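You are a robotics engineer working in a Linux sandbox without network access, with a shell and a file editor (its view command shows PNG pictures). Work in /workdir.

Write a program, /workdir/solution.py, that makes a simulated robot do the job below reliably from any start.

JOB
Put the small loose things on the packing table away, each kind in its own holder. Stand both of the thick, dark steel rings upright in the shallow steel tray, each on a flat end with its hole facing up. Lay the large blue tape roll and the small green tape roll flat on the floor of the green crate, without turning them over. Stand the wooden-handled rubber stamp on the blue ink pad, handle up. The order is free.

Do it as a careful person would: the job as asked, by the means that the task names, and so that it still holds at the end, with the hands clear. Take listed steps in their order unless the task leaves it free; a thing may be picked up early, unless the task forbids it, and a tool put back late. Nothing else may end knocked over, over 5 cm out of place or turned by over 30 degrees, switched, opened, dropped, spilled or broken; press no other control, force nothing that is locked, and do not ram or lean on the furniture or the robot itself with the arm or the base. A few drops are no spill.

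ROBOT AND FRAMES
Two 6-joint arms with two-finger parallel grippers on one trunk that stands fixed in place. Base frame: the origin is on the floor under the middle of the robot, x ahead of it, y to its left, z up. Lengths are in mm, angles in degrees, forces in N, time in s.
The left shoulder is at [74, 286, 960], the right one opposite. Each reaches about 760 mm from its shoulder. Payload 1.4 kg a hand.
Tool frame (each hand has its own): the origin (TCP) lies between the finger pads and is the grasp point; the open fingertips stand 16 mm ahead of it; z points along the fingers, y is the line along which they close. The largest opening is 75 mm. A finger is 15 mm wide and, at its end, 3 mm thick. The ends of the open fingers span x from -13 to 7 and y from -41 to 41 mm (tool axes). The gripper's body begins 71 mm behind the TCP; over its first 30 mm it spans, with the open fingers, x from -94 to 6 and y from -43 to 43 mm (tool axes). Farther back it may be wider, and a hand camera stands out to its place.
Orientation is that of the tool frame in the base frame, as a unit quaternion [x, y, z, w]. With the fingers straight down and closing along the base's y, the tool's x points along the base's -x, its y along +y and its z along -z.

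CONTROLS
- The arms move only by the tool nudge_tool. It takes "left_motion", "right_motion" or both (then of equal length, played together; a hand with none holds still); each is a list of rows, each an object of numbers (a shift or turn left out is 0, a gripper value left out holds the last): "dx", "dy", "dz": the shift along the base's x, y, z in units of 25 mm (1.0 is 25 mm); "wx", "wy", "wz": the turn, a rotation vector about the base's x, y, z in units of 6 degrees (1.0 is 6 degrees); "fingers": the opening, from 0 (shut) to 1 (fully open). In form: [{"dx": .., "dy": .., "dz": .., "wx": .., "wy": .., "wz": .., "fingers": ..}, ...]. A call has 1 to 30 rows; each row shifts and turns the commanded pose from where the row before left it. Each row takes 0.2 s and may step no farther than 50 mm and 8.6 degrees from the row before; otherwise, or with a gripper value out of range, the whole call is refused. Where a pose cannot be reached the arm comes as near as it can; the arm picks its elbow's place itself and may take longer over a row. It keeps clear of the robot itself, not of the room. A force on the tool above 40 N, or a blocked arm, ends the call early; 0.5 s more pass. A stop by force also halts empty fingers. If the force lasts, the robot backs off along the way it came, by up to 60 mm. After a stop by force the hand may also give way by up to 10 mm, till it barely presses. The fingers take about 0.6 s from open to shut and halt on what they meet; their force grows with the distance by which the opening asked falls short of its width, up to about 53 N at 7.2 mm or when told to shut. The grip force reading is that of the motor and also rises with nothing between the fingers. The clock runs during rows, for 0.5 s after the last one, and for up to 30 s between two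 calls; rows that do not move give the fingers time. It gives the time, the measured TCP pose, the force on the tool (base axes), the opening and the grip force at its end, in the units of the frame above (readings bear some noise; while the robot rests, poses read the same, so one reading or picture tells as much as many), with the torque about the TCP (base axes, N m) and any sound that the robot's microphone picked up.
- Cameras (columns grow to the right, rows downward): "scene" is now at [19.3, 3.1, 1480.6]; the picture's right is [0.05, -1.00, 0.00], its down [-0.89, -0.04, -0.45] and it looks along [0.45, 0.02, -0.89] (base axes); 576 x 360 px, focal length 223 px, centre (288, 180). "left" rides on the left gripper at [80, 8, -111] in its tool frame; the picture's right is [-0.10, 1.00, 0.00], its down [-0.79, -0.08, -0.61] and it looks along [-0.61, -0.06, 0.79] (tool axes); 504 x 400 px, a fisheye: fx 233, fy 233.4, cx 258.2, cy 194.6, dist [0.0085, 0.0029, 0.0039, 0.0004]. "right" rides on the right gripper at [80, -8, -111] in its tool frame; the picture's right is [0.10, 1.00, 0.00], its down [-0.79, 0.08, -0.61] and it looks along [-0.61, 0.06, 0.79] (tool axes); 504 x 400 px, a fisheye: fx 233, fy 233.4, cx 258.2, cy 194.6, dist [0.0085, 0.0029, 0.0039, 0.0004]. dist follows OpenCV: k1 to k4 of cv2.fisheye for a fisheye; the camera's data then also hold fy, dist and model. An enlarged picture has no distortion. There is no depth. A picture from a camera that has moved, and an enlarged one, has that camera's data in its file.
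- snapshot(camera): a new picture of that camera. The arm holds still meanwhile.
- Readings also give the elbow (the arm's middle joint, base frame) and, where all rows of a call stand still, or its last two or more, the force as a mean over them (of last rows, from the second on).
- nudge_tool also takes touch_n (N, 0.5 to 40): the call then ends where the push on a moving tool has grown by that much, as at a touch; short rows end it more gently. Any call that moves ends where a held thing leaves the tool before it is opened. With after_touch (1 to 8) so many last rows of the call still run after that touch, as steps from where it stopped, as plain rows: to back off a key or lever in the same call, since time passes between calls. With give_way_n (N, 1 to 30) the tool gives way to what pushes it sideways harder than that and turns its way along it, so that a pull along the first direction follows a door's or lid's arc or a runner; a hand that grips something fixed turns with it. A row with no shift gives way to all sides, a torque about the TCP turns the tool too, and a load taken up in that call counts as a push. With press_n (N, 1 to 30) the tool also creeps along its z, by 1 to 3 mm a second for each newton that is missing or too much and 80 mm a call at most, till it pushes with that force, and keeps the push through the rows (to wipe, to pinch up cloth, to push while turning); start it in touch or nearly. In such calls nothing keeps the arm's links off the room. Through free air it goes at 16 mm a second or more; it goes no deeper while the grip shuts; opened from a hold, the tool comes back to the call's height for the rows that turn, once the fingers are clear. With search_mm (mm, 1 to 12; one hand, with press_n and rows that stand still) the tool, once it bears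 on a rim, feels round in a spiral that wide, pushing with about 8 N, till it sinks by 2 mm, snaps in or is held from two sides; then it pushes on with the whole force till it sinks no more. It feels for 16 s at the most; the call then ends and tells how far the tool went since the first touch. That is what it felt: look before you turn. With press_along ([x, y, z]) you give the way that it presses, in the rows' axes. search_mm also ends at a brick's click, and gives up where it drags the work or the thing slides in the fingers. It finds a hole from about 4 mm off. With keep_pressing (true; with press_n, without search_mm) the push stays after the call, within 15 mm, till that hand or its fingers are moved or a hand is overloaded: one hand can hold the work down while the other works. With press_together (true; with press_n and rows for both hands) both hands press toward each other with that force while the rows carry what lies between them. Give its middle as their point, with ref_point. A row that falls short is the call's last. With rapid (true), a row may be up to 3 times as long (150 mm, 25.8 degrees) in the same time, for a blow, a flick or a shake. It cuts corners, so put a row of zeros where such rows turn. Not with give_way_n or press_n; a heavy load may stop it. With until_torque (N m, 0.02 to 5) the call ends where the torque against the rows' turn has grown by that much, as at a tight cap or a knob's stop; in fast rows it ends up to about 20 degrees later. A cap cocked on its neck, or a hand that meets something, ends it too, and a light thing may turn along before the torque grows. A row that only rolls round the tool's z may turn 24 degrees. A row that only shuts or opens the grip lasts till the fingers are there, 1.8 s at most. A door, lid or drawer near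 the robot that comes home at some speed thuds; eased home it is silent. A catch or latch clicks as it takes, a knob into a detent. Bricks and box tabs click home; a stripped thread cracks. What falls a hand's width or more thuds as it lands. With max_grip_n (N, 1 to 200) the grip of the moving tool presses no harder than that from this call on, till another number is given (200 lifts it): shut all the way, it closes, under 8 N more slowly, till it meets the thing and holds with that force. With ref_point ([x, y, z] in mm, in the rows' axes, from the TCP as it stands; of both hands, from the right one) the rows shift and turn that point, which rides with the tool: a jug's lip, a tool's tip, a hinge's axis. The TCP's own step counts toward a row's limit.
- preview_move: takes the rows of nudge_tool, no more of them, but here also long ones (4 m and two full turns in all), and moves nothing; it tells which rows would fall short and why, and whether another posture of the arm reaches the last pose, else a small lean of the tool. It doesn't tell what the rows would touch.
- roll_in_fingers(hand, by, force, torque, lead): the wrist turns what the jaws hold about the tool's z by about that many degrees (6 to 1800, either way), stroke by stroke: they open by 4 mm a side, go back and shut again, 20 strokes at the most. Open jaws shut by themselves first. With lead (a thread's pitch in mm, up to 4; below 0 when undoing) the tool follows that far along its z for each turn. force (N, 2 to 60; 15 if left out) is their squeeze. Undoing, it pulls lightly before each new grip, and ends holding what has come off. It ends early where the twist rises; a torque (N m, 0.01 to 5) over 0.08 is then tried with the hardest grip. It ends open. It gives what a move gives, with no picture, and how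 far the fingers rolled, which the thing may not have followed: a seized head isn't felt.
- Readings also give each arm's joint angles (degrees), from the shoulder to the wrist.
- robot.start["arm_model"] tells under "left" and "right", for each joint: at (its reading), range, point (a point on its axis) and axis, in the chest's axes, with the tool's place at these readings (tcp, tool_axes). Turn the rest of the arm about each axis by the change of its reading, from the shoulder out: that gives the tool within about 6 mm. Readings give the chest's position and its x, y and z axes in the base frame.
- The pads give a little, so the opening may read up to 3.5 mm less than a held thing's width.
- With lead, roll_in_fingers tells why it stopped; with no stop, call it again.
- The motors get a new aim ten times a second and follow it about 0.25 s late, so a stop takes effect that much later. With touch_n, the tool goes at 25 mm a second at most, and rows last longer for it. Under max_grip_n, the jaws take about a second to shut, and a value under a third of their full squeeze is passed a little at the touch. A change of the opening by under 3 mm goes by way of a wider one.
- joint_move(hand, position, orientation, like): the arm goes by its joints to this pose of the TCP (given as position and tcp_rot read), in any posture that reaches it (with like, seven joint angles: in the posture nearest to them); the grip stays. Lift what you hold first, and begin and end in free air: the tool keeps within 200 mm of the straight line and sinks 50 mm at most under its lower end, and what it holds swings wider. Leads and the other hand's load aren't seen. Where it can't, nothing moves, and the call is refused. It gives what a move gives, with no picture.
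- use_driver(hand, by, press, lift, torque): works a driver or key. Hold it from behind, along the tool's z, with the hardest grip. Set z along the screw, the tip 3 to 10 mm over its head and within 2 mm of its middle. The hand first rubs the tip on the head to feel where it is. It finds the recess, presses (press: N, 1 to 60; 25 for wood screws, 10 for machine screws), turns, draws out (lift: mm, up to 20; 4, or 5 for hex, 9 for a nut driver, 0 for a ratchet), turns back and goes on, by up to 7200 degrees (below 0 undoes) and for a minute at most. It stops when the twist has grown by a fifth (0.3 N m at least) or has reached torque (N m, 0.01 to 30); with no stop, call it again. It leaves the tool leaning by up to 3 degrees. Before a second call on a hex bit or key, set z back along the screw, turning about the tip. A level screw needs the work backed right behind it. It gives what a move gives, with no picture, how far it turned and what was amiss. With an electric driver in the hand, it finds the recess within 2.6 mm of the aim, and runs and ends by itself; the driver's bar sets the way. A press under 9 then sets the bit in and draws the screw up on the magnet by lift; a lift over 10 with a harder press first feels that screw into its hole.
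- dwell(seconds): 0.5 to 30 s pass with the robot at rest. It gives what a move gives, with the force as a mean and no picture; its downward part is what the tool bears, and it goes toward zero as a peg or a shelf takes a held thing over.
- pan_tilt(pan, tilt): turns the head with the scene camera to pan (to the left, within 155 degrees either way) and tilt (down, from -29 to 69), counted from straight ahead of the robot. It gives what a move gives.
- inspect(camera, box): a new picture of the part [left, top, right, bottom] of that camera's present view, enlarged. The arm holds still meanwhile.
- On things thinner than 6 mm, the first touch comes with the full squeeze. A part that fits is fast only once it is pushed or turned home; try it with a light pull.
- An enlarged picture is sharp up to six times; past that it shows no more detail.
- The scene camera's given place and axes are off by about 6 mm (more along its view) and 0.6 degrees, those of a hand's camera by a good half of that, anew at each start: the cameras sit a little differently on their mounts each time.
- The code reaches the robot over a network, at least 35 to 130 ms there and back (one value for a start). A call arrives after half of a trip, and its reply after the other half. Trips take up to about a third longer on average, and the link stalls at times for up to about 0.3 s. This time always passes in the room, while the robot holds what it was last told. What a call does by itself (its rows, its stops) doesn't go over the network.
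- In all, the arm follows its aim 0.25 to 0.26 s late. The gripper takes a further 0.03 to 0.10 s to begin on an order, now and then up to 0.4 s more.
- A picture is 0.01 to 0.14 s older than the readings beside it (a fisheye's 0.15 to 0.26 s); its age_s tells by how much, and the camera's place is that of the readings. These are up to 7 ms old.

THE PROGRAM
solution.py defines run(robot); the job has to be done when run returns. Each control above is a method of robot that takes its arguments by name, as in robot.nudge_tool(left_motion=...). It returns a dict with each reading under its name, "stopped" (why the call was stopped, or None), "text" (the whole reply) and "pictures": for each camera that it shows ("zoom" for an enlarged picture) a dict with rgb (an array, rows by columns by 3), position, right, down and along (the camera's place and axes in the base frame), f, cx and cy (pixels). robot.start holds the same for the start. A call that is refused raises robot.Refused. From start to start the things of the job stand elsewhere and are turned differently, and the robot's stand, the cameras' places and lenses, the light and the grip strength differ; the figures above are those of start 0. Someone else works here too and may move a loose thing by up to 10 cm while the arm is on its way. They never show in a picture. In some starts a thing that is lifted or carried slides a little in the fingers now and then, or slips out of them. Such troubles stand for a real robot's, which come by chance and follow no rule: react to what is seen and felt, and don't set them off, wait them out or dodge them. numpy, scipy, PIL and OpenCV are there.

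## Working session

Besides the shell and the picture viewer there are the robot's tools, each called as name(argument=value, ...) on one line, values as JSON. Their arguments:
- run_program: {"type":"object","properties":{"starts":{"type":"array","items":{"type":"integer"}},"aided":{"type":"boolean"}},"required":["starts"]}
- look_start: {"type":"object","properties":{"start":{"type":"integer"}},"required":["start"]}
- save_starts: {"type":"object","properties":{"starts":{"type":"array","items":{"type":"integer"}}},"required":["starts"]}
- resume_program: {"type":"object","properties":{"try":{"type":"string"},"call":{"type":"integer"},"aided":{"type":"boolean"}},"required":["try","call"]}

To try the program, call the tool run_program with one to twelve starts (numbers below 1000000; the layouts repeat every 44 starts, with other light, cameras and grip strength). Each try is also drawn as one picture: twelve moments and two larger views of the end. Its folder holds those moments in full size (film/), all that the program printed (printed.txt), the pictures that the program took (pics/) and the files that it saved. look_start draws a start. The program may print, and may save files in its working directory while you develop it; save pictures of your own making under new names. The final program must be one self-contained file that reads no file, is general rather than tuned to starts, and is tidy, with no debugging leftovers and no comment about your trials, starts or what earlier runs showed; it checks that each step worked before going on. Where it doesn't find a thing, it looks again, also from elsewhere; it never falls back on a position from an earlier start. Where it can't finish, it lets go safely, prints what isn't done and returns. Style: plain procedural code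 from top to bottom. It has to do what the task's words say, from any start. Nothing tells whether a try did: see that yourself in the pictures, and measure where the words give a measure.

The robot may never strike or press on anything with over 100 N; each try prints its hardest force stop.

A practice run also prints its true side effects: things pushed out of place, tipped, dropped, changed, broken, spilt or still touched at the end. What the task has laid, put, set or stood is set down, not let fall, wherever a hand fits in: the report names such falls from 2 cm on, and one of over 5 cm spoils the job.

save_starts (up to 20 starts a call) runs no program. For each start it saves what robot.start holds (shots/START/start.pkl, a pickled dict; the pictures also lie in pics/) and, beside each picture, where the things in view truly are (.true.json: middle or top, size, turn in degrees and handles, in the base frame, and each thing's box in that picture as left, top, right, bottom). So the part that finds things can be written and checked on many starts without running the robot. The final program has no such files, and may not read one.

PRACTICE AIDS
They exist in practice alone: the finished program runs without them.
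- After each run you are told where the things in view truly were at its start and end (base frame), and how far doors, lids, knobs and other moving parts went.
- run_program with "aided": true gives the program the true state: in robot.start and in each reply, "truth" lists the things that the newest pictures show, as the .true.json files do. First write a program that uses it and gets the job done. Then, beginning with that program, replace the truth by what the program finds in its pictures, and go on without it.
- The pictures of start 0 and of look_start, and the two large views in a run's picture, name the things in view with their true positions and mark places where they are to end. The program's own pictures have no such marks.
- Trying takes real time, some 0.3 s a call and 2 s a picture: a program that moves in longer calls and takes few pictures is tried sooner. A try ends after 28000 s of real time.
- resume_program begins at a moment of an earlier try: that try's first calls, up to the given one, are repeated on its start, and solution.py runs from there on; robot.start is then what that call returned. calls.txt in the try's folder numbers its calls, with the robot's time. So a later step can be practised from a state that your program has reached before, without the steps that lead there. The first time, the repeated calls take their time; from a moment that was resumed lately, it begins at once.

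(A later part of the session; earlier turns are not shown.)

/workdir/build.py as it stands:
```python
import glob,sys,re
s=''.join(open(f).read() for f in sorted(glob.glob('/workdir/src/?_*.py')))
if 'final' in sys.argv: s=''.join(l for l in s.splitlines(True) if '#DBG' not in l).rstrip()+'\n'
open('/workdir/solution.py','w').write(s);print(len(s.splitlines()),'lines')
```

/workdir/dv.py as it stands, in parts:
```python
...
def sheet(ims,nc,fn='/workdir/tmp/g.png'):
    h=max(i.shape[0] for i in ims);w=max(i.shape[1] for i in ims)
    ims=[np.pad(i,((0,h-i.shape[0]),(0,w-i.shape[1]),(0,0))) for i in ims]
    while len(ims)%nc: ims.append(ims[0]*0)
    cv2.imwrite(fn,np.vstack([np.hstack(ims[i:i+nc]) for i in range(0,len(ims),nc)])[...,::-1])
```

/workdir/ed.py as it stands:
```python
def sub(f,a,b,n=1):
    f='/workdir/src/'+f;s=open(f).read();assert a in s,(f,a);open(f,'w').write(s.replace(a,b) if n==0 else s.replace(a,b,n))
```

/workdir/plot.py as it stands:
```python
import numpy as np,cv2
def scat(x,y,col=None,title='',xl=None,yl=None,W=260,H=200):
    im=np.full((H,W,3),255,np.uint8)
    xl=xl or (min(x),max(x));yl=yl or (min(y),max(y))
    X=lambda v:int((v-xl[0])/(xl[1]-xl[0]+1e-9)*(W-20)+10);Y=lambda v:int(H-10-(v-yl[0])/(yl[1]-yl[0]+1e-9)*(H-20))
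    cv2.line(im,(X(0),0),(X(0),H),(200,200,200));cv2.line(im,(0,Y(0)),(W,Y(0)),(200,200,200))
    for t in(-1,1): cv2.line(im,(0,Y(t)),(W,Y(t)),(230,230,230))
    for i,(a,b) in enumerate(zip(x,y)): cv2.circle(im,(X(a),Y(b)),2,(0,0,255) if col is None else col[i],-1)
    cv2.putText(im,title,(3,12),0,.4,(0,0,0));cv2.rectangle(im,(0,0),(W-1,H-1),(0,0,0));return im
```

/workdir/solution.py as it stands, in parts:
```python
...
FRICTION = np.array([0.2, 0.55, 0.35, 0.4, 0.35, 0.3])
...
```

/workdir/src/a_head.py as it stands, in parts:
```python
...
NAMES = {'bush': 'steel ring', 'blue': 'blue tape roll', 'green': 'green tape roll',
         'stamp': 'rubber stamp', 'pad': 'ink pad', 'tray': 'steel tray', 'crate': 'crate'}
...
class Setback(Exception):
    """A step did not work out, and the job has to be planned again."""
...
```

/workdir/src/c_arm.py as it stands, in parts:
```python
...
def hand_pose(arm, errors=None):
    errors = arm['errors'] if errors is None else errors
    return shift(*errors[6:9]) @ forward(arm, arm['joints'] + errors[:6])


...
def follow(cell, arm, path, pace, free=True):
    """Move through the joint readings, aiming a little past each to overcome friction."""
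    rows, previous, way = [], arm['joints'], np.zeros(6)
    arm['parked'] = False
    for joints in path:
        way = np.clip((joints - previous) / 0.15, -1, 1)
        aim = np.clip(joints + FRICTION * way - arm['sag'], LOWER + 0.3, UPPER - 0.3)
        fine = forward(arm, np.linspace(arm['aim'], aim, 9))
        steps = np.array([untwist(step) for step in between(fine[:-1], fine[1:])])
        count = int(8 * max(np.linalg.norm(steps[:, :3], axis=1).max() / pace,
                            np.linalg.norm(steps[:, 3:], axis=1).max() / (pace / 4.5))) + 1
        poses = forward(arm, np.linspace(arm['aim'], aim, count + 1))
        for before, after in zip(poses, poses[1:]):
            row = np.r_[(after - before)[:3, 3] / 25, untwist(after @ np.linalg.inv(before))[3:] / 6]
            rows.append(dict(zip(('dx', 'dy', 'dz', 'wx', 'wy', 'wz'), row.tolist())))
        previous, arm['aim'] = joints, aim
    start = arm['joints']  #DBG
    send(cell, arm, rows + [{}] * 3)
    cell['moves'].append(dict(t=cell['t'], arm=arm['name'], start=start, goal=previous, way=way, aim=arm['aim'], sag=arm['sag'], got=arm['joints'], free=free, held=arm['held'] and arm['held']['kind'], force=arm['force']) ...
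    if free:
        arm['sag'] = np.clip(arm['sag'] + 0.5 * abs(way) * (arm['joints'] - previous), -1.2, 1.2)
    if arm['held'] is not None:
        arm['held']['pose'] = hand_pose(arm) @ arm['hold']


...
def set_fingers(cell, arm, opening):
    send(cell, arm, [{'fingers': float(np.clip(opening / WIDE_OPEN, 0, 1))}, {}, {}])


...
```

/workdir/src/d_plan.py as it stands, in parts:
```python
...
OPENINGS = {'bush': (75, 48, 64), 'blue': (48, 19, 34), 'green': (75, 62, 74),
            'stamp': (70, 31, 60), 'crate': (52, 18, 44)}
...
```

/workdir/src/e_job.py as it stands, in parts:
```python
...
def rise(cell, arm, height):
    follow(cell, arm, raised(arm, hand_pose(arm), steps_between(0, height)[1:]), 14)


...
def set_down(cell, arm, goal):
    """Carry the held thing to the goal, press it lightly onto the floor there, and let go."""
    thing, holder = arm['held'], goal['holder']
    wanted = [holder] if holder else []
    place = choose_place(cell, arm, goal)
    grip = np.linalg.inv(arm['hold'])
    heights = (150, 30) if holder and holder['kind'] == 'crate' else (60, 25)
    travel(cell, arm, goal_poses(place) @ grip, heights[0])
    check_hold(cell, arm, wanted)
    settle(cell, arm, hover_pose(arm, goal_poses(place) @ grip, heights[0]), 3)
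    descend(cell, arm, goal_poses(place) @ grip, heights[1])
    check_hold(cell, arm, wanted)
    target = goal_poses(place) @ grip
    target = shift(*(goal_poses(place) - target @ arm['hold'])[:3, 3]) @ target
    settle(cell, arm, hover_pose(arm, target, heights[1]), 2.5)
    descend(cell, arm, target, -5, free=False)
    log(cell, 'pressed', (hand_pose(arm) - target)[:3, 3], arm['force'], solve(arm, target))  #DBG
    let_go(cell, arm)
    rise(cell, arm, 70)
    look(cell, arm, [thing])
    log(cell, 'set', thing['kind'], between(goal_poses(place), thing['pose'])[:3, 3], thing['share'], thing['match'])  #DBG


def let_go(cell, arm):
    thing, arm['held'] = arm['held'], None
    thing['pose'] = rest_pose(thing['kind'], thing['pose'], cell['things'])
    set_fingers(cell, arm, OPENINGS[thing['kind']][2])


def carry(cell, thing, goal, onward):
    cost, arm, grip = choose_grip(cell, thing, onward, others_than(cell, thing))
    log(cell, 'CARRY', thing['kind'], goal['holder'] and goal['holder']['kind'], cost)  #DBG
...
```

```bash
cd /workdir && grep -h -E "relocate|STOP" runs/013_*/trace.txt | sed 's/  */ /g;s/np.float64//g;s/array//g' | cut -c1-150; grep -c unsettled runs/013_*/trace.txt | tr '\n' ' '; cat > stats.py <<'EOF'
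import glob,sys,re,numpy as np,collections
np.set_printoptions(precision=1,suppress=True,linewidth=200)
num=lambda s:[float(x) for x in re.findall(r'-?\d+\.?\d*(?:e-?\d+)?',s.replace('float64',''))]
S=collections.defaultdict(list)
for f in sorted(sum([glob.glob(f'/workdir/runs/{a}*/trace.txt') for a in sys.argv[1:]],[])):
    k=None
    for l in open(f):
        w=l.split()
        if len(w)<2: continue
        if w[1]=='GRASP': k=w[2]
        if w[1] in('error','width','pressed','set','crate','hold'):
            S[w[1],k].append((num(l)[1:][:{'error':3,'width':1,'pressed':3,'set':5,'crate':6,'hold':10}[w[1]]],f.split('/')[-2],w[0]))
for key in sorted(S,key=str):
    A=np.array([a[0] for a in S[key]]);print(*key,len(A),'mean',A.mean(0),'sd',A.std(0),'max',abs(A-A.mean(0)).max(0))
EOF
python3 stats.py 013
```

```text
157.3 relocate blue [ 399.1 -169.4 750. ] 0.89 0.0 (([ 424.7, -237.8, 750. ]), (1.0))
161.0 relocate blue [ 399.1 -183.8 750. ] 0.89 0.01 (([ 399.1, -114.4, 749.9]), (1.0))
172.4 relocate blue [452.3 -18.1 750. ] 0.89 0.0 (([517.6, -34.2, 750.1]), (1.0))
147.6 relocate blue [394.7 -2.8 750. ] 0.89 0.0 (([435.5, 41.6, 750. ]), (1.0))
149.9 relocate blue [353.1 -84.6 750. ] 0.85 0.0 (([381.4, -30.5, 750. ]), (0.98))
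176.9 relocate green [478. 115. 750.] 1.0 0.01 (([479.9, 64.5, 749.9]), (1.0))
306.4 relocate green [392.9 180.8 750. ] 1.0 0.0 (([453. , 119.8, 750. ]), (0.93))
runs/013_start1/trace.txt:3 runs/013_start3/trace.txt:3 runs/013_start4/trace.txt:4 runs/013_start5/trace.txt:1 runs/013_start6/trace.txt:4 runs/013_start7/trace.txt:1 runs/013_start8/trace.txt:4 runs/013_start9/trace.txt:2 crate crate 16 mean [ 0.2 -0.1  0.   0.   0.   0.1] sd [2.6 2.8 0.  0.  0.  0.6] max [5.9 4.5 0.  0.  0.  1.1]
error blue 14 mean [0.6 0.2 1. ] sd [1.2 0.7 2. ] max [3.3 2.  5.9]
error bush 16 mean [ 0.5 -0.3  0.2] sd [0.9 0.7 1. ] max [1.5 1.4 2.4]
error crate 16 mean [ 0.1  0.3 -0. ] sd [1.1 1.  2.7] max [1.9 2.4 6.8]
error green 12 mean [0.1 0.2 1.4] sd [0.9 0.7 1.4] max [1.4 1.4 2.8]
error stamp 8 mean [0.4 0.2 0.8] sd [0.8 1.3 0.7] max [1.4 2.  1.5]
hold blue 28 mean [19.1  0.7  1.   0.8  0.5  0.  -0.6  0.1 -0.2  2.7] sd [0.8 0.  0.1 2.9 2.1 0.6 1.4 1.2 0.8 2.4] max [1.7 0.1 0.2 6.4 6.5 1.6 5.8 3.3 1.4 6.2]
hold bush 32 mean [46.3  0.8  1.  -0.1  0.  -0.  -0.1  0.   0.1  1.4] sd [1.2 0.  0.  0.4 0.2 0.5 0.2 0.6 0.2 0.8] max [2.2 0.  0.1 1.1 0.8 2.4 0.6 2.8 0.4 2.1]
hold green 24 mean [59.9  0.7  0.8  0.  -0.2 -0.4  0.  -0.1 -0.1  2.4] sd [0.7 0.2 0.3 0.3 0.3 1.9 0.4 0.4 0.3 2.8] max [1.  0.7 0.8 0.7 0.6 8.  0.9 0.9 0.8 7. ]
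hold stamp 16 mean [29.6  0.7  0.8 -0.  -0.2  0.5  0.4  0.1 -0.3  1.5] sd [0.1 0.  0.1 0.5 0.5 0.9 1.2 0.4 0.6 0.8] max [0.3 0.1 0.2 1.2 1.2 2.6 2.6 0.9 1.4 1.4]
pressed blue 14 mean [1.5 1.  1.4] sd [1.2 0.9 1.7] max [2.9 1.6 5. ]
pressed bush 16 mean [ 1.2 -0.1  2.4] sd [1.6 0.7 2.1] max [3.5 1.6 7.1]
pressed green 12 mean [ 1.1 -0.3 -0.2] sd [0.7 1.3 1.3] max [1.1 2.  3.7]
pressed stamp 8 mean [ 1.2 -0.1  2. ] sd [0.9 0.5 2.8] max [1.7 0.9 4.5]
set blue 14 mean [0.7 1.3 0.  0.9 0.9] sd [2.  1.8 0.  0.1 0. ] max [4.  3.8 0.  0.1 0.1]
set bush 16 mean [ 3.7 -0.7  0.   1.   0.8] sd [2.  1.6 0.  0.  0.1] max [3.4 2.7 0.  0.  0.1]
set green 12 mean [1.2 0.8 0.  0.8 0.9] sd [1.4 1.9 0.  0.3 0.1] max [2.6 3.1 0.  0.7 0.1]
set stamp 8 mean [-0.6 -0.5  0.   1.   0.8] sd [2.9 2.7 0.  0.1 0.1] max [6.2 4.  0.  0.2 0.2]
width blue 14 mean [19.4] sd [0.9] max [1.6]
width bush 16 mean [46.4] sd [1.1] max [2.3]
width crate 16 mean [17.8] sd [0.1] max [0.1]
width green 12 mean [60.] sd [0.6] max [0.8]
width stamp 8 mean [29.6] sd [0.1] max [0.3]
```

```bash
cd /workdir && cat > t8.py <<'EOF'
import sys
exec(open('solution.py').read());exec(open('dv.py').read())
from plot import scat
M=sum([pickle.load(open(f,'rb')) for f in sorted(glob.glob(f'runs/{sys.argv[1]}*/moves.pkl'))],[])
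M=[m for m in M if m['free']]
A={k:np.array([m[k] for m in M]) for k in('aim','got','way','goal','sag','start')}
lag=A['got']-A['aim']+FRICTION*A['way']
col=[(255,0,0) if m['held']=='bush' else (0,160,0) if m['held'] else (0,0,255) for m in M]
ims=[scat(A['aim'][:,2],lag[:,j],col,f'j{j} lag vs elbow',(10,150),(-4,4),W=400,H=240) for j in range(6)]
sheet(ims,3)
np.set_printoptions(precision=2)
k=[i for i,m in enumerate(M) if m['held']=='bush' and m['aim'][2]<40][:12]
for i in k: print(M[i]['t'],A['goal'][i,1:4],'aim',A['aim'][i,1:4],'got',A['got'][i,1:4],'sag',A['sag'][i,1:4])
EOF
python3 t8.py 013
```

```text
90.7 [65.62 37.96 60.88] aim [65.82 37.11 60.93] got [65.5 39.1 60.8] sag [0.35 0.5  0.35]
92.3 [67.   34.42 63.14] aim [67.26 33.   63.23] got [68.  32.8 64.3] sag [0.29 1.07 0.31]
116.3 [64.64 39.04 60.11] aim [64.69 38.35 60.3 ] got [64.6 40.1 59.8] sag [0.5  0.34 0.21]
119.2 [63.73 40.86 59.45] aim [62.37 39.47 59.97] got [64.2 40.9 59.8] sag [ 0.81  1.04 -0.12]
120.5 [63.73 40.86 59.45] aim [62.13 39.7  59.  ] got [64.  40.6 59.3] sag [1.05 1.06 0.05]
131.8 [68.96 34.97 46.3 ] aim [69.26 34.33 45.5 ] got [69.3 36.1 46.2] sag [0.25 0.29 1.2 ]
133.6 [67.96 36.38 45.62] aim [66.99 35.87 44.07] got [69.1 35.9 46.1] sag [0.42 0.86 1.15]
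134.9 [67.96 36.38 45.62] aim [66.41 36.11 44.02] got [68.7 36.6 45.5] sag [0.99 0.62 1.2 ]
136.4 [67.96 36.38 45.62] aim [66.21 35.3  44.81] got [68.7 36.1 46.2] sag [1.2  0.73 1.14]
137.8 [67.96 36.38 45.62] aim [66.21 36.14 44.02] got [68.5 35.5 46.6] sag [1.2  0.59 1.2 ]
```

View /workdir/tmp/g.png

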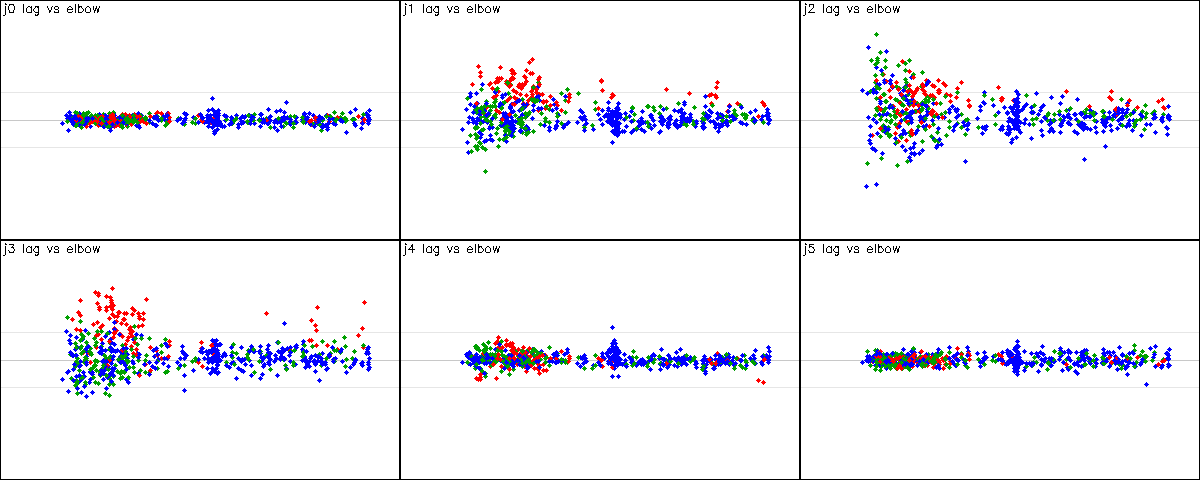

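```bash
cd /workdir && python3 - <<'EOF'
from ed import sub
sub('c_arm.py',"        arm['sag'] = np.clip(arm['sag'] + 0.5 * abs(way) * (arm['joints'] - previous), -1.2, 1.2)","        arm['sag'] = np.clip(arm['sag'] + 0.5 * abs(way) * (arm['joints'] - previous), -1.2, 2.5)")
sub('e_job.py',"""    set_fingers(cell, arm, OPENINGS[thing['kind']][2])


def carry""","""    set_fingers(cell, arm, OPENINGS[thing['kind']][2])
    arm['sag'] = np.zeros(6)


def carry""")
sub('e_job.py',"""    let_go(cell, arm)
    rise(cell, arm, 70)""","""    if hand_pose(arm)[2, 3] > target[2, 3] + 12:
        raise Setback('the %s did not get down' % NAMES[thing['kind']])
    let_go(cell, arm)
    rise(cell, arm, 70)""")
EOF
python3 build.py
```

```text
1386 lines
```

run_program(starts=[10,11,12,13,14,15,16,17,18,19,20,21])

```text
start 10: the program ran to its end; ended at 417 s after 215 calls; force stops 0; side effects: none; picture: runs/014_start10/film.png
truly, at the start (base frame, mm): steel bush middle [346.0, -386.0, 765.0], turned 46.0 degrees; steel tray top [549.0, -359.0, 753.0], turned 46.0 degrees; steel bush middle [386.0, -225.0, 765.0], turned 55.0 degrees; masking tape middle [350.0, -81.0, 762.0], turned -63.0 degrees; bright green crate top [654.0, -46.0, 759.0], turned -25.0 degrees; insulating tape middle [335.0, 53.0, 759.0], turned -9.0 degrees; rubber stamp middle [351.0, 203.0, 789.0], turned -151.0 degrees; ink pad top [518.0, 249.0, 764.0], turned 100.0 degrees; ink pad middle [482.0, 243.0, 758.0], turned 100.0 degrees; bright green crate middle [654.0, -46.0, 815.0], turned -25.0 degrees; steel tray middle [549.0, -359.0, 762.0], turned 46.0 degrees
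truly, at the end (base frame, mm): steel bush middle [515.0, -393.0, 769.0], turned 113.0 degrees; steel tray top [549.0, -359.0, 753.0], turned 46.0 degrees; steel bush middle [573.0, -340.0, 769.0], turned 41.0 degrees; masking tape middle [598.0, 6.0, 771.0], turned -119.0 degrees; bright green crate top [651.0, -40.0, 759.0], turned -24.0 degrees; insulating tape middle [719.0, -69.0, 768.0], turned 21.0 degrees; rubber stamp middle [520.0, 248.0, 803.0], turned -80.0 degrees; ink pad top [518.0, 249.0, 764.0], turned 100.0 degrees
Setback: the green tape roll has been moved
Setback: stopped in row 7 (left hand): the held thing left the tool; the commanded pose is now the measured one
Still out: [] 8

start 11: the program ran to its end; ended at 247 s after 130 calls; force stops 0; side effects: none; picture: runs/014_start11/film.png
truly, at the start (base frame, mm): steel bush middle [330.0, -207.0, 765.0], turned -78.0 degrees; steel tray top [639.0, -218.0, 753.0], turned -145.0 degrees; steel bush middle [435.0, -100.0, 765.0], turned 76.0 degrees; masking tape middle [348.0, 20.0, 762.0], turned -11.0 degrees; bright green crate top [616.0, 71.0, 759.0], turned 174.0 degrees; insulating tape middle [364.0, 152.0, 759.0], turned -16.0 degrees; rubber stamp middle [391.0, 243.0, 789.0], turned 67.0 degrees; ink pad top [562.0, 332.0, 764.0], turned 176.0 degrees; bright green crate middle [616.0, 71.0, 815.0], turned 174.0 degrees; ink pad middle [559.0, 296.0, 758.0], turned 176.0 degrees; steel tray middle [639.0, -218.0, 762.0], turned -145.0 degrees
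truly, at the end (base frame, mm): steel bush middle [603.0, -245.0, 769.0], turned -63.0 degrees; steel tray top [639.0, -218.0, 753.0], turned -145.0 degrees; steel bush middle [669.0, -201.0, 769.0], turned 80.0 degrees; masking tape middle [689.0, 83.0, 771.0], turned 32.0 degrees; bright green crate top [616.0, 71.0, 759.0], turned 174.0 degrees; rubber stamp middle [565.0, 332.0, 803.0], turned -5.0 degrees; ink pad top [562.0, 332.0, 764.0], turned 176.0 degrees
Setback: the blue tape roll has been moved
Still out: [] 8

start 12: the program ran to its end; ended at 302 s after 153 calls; force stops 0; side effects: none; picture: runs/014_start12/film.png
truly, at the start (base frame, mm): steel bush middle [352.0, -138.0, 765.0], turned -19.0 degrees; steel tray top [539.0, -251.0, 753.0], turned -77.0 degrees; steel bush middle [449.0, -41.0, 765.0], turned -71.0 degrees; masking tape middle [344.0, 33.0, 762.0], turned 179.0 degrees; insulating tape middle [342.0, 180.0, 759.0], turned -87.0 degrees; rubber stamp middle [492.0, 305.0, 789.0], turned -58.0 degrees; ink pad top [634.0, 299.0, 764.0], turned -2.0 degrees; steel tray middle [539.0, -251.0, 762.0], turned -77.0 degrees; bright green crate middle [602.0, 53.0, 815.0], turned -88.0 degrees
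truly, at the end (base frame, mm): steel bush middle [549.0, -276.0, 769.0], turned 13.0 degrees; steel tray top [539.0, -251.0, 753.0], turned -77.0 degrees; steel bush middle [552.0, -216.0, 769.0], turned -54.0 degrees; masking tape middle [591.0, 115.0, 771.0], turned -153.0 degrees; bright green crate top [596.0, 49.0, 759.0], turned -88.0 degrees; insulating tape middle [607.0, -22.0, 768.0], turned 165.0 degrees; rubber stamp middle [643.0, 299.0, 803.0], turned -2.0 degrees; ink pad top [634.0, 299.0, 764.0], turned -2.0 degrees
Still out: [] 8

start 13: the program ran to its end; ended at 356 s after 183 calls; force stops 0; side effects: none; picture: runs/014_start13/film.png
truly, at the start (base frame, mm): steel bush middle [320.0, -310.0, 765.0], turned 83.0 degrees; steel tray top [609.0, -315.0, 753.0], turned 117.0 degrees; steel bush middle [317.0, -174.0, 765.0], turned -98.0 degrees; masking tape middle [358.0, 18.0, 762.0], turned 78.0 degrees; bright green crate top [643.0, -7.0, 759.0], turned -38.0 degrees; insulating tape middle [373.0, 226.0, 759.0], turned -75.0 degrees; rubber stamp middle [425.0, 320.0, 789.0], turned 114.0 degrees; ink pad top [575.0, 270.0, 764.0], turned -48.0 degrees; steel tray middle [609.0, -315.0, 762.0], turned 117.0 degrees; bright green crate middle [643.0, -7.0, 815.0], turned -38.0 degrees; ink pad middle [602.0, 294.0, 758.0], turned -48.0 degrees
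truly, at the end (base frame, mm): steel bush middle [611.0, -348.0, 769.0], turned 39.0 degrees; steel tray top [609.0, -315.0, 753.0], turned 117.0 degrees; steel bush middle [590.0, -273.0, 769.0], turned -155.0 degrees; masking tape middle [580.0, 19.0, 771.0], turned 59.0 degrees; bright green crate top [639.0, -10.0, 759.0], turned -38.0 degrees; insulating tape middle [697.0, -55.0, 768.0], turned -104.0 degrees; rubber stamp middle [579.0, 268.0, 803.0], turned 132.0 degrees; ink pad top [575.0, 270.0, 764.0], turned -48.0 degrees
Still out: [] 8

start 14: the program ran to its end; ended at 341 s after 172 calls; force stops 0; side effects: none; picture: runs/014_start14/film.png
truly, at the start (base frame, mm): steel bush middle [463.0, -341.0, 765.0], turned -127.0 degrees; steel tray top [707.0, -376.0, 753.0], turned 107.0 degrees; steel bush middle [457.0, -224.0, 765.0], turned 125.0 degrees; masking tape middle [488.0, -76.0, 762.0], turned -161.0 degrees; bright green crate top [777.0, -107.0, 759.0], turned -178.0 degrees; insulating tape middle [558.0, 131.0, 759.0], turned -76.0 degrees; rubber stamp middle [549.0, 312.0, 789.0], turned 170.0 degrees; ink pad top [764.0, 200.0, 764.0], turned -40.0 degrees
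truly, at the end (base frame, mm): steel bush middle [702.0, -351.0, 769.0], turned -97.0 degrees; steel tray top [707.0, -376.0, 753.0], turned 107.0 degrees; steel bush middle [718.0, -425.0, 769.0], turned 121.0 degrees; masking tape middle [710.0, -95.0, 771.0], turned -133.0 degrees; bright green crate top [774.0, -112.0, 759.0], turned -178.0 degrees; insulating tape middle [844.0, -109.0, 768.0], turned -114.0 degrees; rubber stamp middle [767.0, 202.0, 803.0], turned 139.0 degrees; ink pad top [764.0, 200.0, 764.0], turned -40.0 degrees
Still out: [] 8

start 15: the program ran to its end; ended at 326 s after 162 calls; force stops 0; side effects: none; picture: runs/014_start15/film.png
truly, at the start (base frame, mm): steel bush middle [377.0, -389.0, 765.0], turned -91.0 degrees; steel tray top [619.0, -404.0, 753.0], turned -57.0 degrees; steel bush middle [392.0, -226.0, 765.0], turned -149.0 degrees; masking tape middle [335.0, -28.0, 762.0], turned -11.0 degrees; insulating tape middle [348.0, 125.0, 759.0], turned -120.0 degrees; rubber stamp middle [340.0, 229.0, 789.0], turned 66.0 degrees; ink pad top [607.0, 318.0, 764.0], turned 130.0 degrees; ink pad middle [579.0, 295.0, 758.0], turned 130.0 degrees; bright green crate middle [736.0, 3.0, 815.0], turned -81.0 degrees
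truly, at the end (base frame, mm): steel bush middle [648.0, -447.0, 769.0], turned -108.0 degrees; steel tray top [619.0, -404.0, 753.0], turned -57.0 degrees; steel bush middle [604.0, -379.0, 769.0], turned -165.0 degrees; masking tape middle [719.0, -79.0, 771.0], turned 146.0 degrees; insulating tape middle [724.0, 36.0, 768.0], turned -84.0 degrees; rubber stamp middle [611.0, 319.0, 803.0], turned 129.0 degrees; ink pad top [607.0, 318.0, 764.0], turned 130.0 degrees
Still out: [] 8

start 16: the program ran to its end; ended at 384 s after 210 calls; force stops 0; side effects: none; picture: runs/014_start16/film.png
truly, at the start (base frame, mm): steel bush middle [477.0, -257.0, 765.0], turned 91.0 degrees; steel tray top [693.0, -338.0, 753.0], turned -111.0 degrees; steel bush middle [348.0, -159.0, 765.0], turned -46.0 degrees; masking tape middle [392.0, 46.0, 762.0], turned -31.0 degrees; bright green crate top [679.0, -41.0, 759.0], turned -180.0 degrees; insulating tape middle [538.0, 162.0, 759.0], turned -131.0 degrees; rubber stamp middle [468.0, 275.0, 789.0], turned -30.0 degrees; ink pad top [700.0, 297.0, 764.0], turned -162.0 degrees; bright green crate middle [679.0, -41.0, 815.0], turned -180.0 degrees
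truly, at the end (base frame, mm): steel bush middle [663.0, -359.0, 769.0], turned 61.0 degrees; steel tray top [693.0, -338.0, 753.0], turned -111.0 degrees; steel bush middle [698.0, -292.0, 769.0], turned -43.0 degrees; masking tape middle [711.0, -36.0, 771.0], turned -145.0 degrees; bright green crate top [676.0, -39.0, 759.0], turned -180.0 degrees; rubber stamp middle [711.0, 297.0, 803.0], turned 18.0 degrees; ink pad top [700.0, 297.0, 764.0], turned -162.0 degrees
Still out: [] 8

start 17: the program ran to its end; ended at 329 s after 166 calls; force stops 0; side effects: none; picture: runs/014_start17/film.png
truly, at the start (base frame, mm): steel bush middle [326.0, -405.0, 765.0], turned -149.0 degrees; steel tray top [522.0, -391.0, 753.0], turned 174.0 degrees; steel bush middle [332.0, -293.0, 765.0], turned -13.0 degrees; masking tape middle [372.0, -185.0, 762.0], turned -173.0 degrees; bright green crate top [698.0, -156.0, 759.0], turned 17.0 degrees; insulating tape middle [332.0, -16.0, 759.0], turned 61.0 degrees; rubber stamp middle [381.0, 129.0, 789.0], turned 64.0 degrees; ink pad top [518.0, 224.0, 764.0], turned 170.0 degrees; ink pad middle [512.0, 188.0, 758.0], turned 170.0 degrees; steel tray middle [522.0, -391.0, 762.0], turned 174.0 degrees
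truly, at the end (base frame, mm): steel bush middle [571.0, -396.0, 769.0], turned -135.0 degrees; steel tray top [522.0, -391.0, 753.0], turned 174.0 degrees; steel bush middle [513.0, -391.0, 769.0], turned -50.0 degrees; masking tape middle [628.0, -158.0, 771.0], turned -141.0 degrees; bright green crate top [694.0, -154.0, 759.0], turned 17.0 degrees; insulating tape middle [738.0, -139.0, 768.0], turned 27.0 degrees; rubber stamp middle [519.0, 227.0, 803.0], turned 169.0 degrees; ink pad top [518.0, 224.0, 764.0], turned 170.0 degrees
Setback: the green tape roll has been moved
Still out: [] 8

start 18: the program ran to its end; ended at 330 s after 177 calls; force stops 0; side effects: none; picture: runs/014_start18/film.png
truly, at the start (base frame, mm): steel bush middle [475.0, -326.0, 765.0], turned 24.0 degrees; steel tray top [625.0, -273.0, 753.0], turned 77.0 degrees; steel bush middle [415.0, -135.0, 765.0], turned -6.0 degrees; masking tape middle [451.0, 6.0, 762.0], turned 174.0 degrees; insulating tape middle [477.0, 262.0, 759.0], turned -113.0 degrees; rubber stamp middle [446.0, 399.0, 789.0], turned 30.0 degrees; ink pad top [587.0, 314.0, 764.0], turned -113.0 degrees; bright green crate middle [631.0, 50.0, 815.0], turned -90.0 degrees; steel tray middle [625.0, -273.0, 762.0], turned 77.0 degrees; ink pad middle [620.0, 300.0, 758.0], turned -113.0 degrees
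truly, at the end (base frame, mm): steel bush middle [606.0, -298.0, 769.0], turned 20.0 degrees; steel tray top [625.0, -273.0, 753.0], turned 77.0 degrees; steel bush middle [639.0, -227.0, 769.0], turned 13.0 degrees; masking tape middle [648.0, -4.0, 771.0], turned -79.0 degrees; bright green crate top [624.0, 47.0, 759.0], turned -90.0 degrees; insulating tape middle [626.0, 136.0, 768.0], turned 160.0 degrees; rubber stamp middle [592.0, 315.0, 803.0], turned 67.0 degrees; ink pad top [587.0, 314.0, 764.0], turned -113.0 degrees
Setback: the green tape roll has been moved
Still out: [] 8

start 19: the program ran to its end; ended at 447 s after 242 calls; force stops 0; side effects: none; picture: runs/014_start19/film.png
truly, at the start (base frame, mm): steel bush middle [455.0, -425.0, 765.0], turned 54.0 degrees; steel bush middle [467.0, -175.0, 765.0], turned 171.0 degrees; masking tape middle [376.0, -55.0, 762.0], turned 67.0 degrees; insulating tape middle [392.0, 102.0, 759.0], turned -57.0 degrees; rubber stamp middle [447.0, 227.0, 789.0], turned -97.0 degrees; bright green crate middle [641.0, -50.0, 815.0], turned -90.0 degrees; ink pad middle [628.0, 266.0, 758.0], turned 63.0 degrees
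truly, at the end (base frame, mm): steel bush middle [660.0, -301.0, 769.0], turned 55.0 degrees; steel tray top [690.0, -312.0, 753.0], turned 163.0 degrees; steel bush middle [727.0, -322.0, 769.0], turned 138.0 degrees; masking tape middle [635.0, 6.0, 771.0], turned -21.0 degrees; bright green crate top [633.0, -44.0, 759.0], turned -90.0 degrees; insulating tape middle [638.0, -121.0, 768.0], turned -107.0 degrees; rubber stamp middle [665.0, 248.0, 803.0], turned -116.0 degrees; ink pad top [661.0, 250.0, 764.0], turned 63.0 degrees
Setback: the fingers did not get round the blue tape roll
Setback: the fingers did not close on the blue tape roll
Setback: stopped in row 4 (right hand): the arm was blocked (hand on something outside); the commanded pose is now the measured one
Still out: [] 8

start 20: the program ran to its end; ended at 336 s after 192 calls; force stops 0; side effects: none; picture: runs/014_start20/film.png
truly, at the start (base frame, mm): steel bush middle [505.0, -340.0, 765.0], turned 77.0 degrees; steel tray top [717.0, -373.0, 753.0], turned 94.0 degrees; steel bush middle [374.0, -197.0, 765.0], turned 51.0 degrees; masking tape middle [489.0, 28.0, 762.0], turned -86.0 degrees; bright green crate top [726.0, -132.0, 759.0], turned 175.0 degrees; insulating tape middle [377.0, 20.0, 759.0], turned -178.0 degrees; rubber stamp middle [478.0, 266.0, 789.0], turned -93.0 degrees; ink pad top [787.0, 260.0, 764.0], turned 135.0 degrees
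truly, at the end (base frame, mm): steel bush middle [706.0, -346.0, 769.0], turned 92.0 degrees; steel tray top [717.0, -373.0, 753.0], turned 94.0 degrees; steel bush middle [713.0, -422.0, 769.0], turned -15.0 degrees; masking tape middle [772.0, -137.0, 771.0], turned -88.0 degrees; bright green crate top [721.0, -130.0, 759.0], turned 177.0 degrees; insulating tape middle [654.0, -127.0, 768.0], turned 40.0 degrees; rubber stamp middle [478.0, 266.0, 789.0], turned -93.0 degrees; ink pad top [787.0, 260.0, 764.0], turned 135.0 degrees
Setback: no place for the rubber stamp is in reach
Setback: no place for the rubber stamp is in reach
Setback: no place for the rubber stamp is in reach
Setback: no place for the rubber stamp is in reach
Setback: no place for the rubber stamp is in reach
Setback: no place for the rubber stamp is in reach
Setback: the green tape roll has been moved
Still out: ['stamp'] 8

start 21: the program ran to its end; ended at 340 s after 180 calls; force stops 0; side effects: none; picture: runs/014_start21/film.png
truly, at the start (base frame, mm): steel bush middle [404.0, -346.0, 765.0], turned -132.0 degrees; steel tray top [644.0, -392.0, 753.0], turned 149.0 degrees; steel bush middle [341.0, -155.0, 765.0], turned 119.0 degrees; masking tape middle [426.0, -50.0, 762.0], turned 180.0 degrees; insulating tape middle [406.0, 174.0, 759.0], turned 6.0 degrees; rubber stamp middle [390.0, 320.0, 789.0], turned -31.0 degrees; ink pad top [590.0, 183.0, 764.0], turned 33.0 degrees; bright green crate middle [616.0, -50.0, 815.0], turned -90.0 degrees; ink pad middle [570.0, 214.0, 758.0], turned 33.0 degrees; steel tray middle [644.0, -392.0, 762.0], turned 149.0 degrees
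truly, at the end (base frame, mm): steel bush middle [607.0, -368.0, 769.0], turned -144.0 degrees; steel tray top [644.0, -392.0, 753.0], turned 149.0 degrees; steel bush middle [671.0, -408.0, 769.0], turned 19.0 degrees; masking tape middle [616.0, -99.0, 771.0], turned -87.0 degrees; insulating tape middle [616.0, 19.0, 768.0], turned 46.0 degrees; rubber stamp middle [596.0, 183.0, 803.0], turned 32.0 degrees; ink pad top [590.0, 183.0, 764.0], turned 33.0 degrees
Still out: [] 8
```

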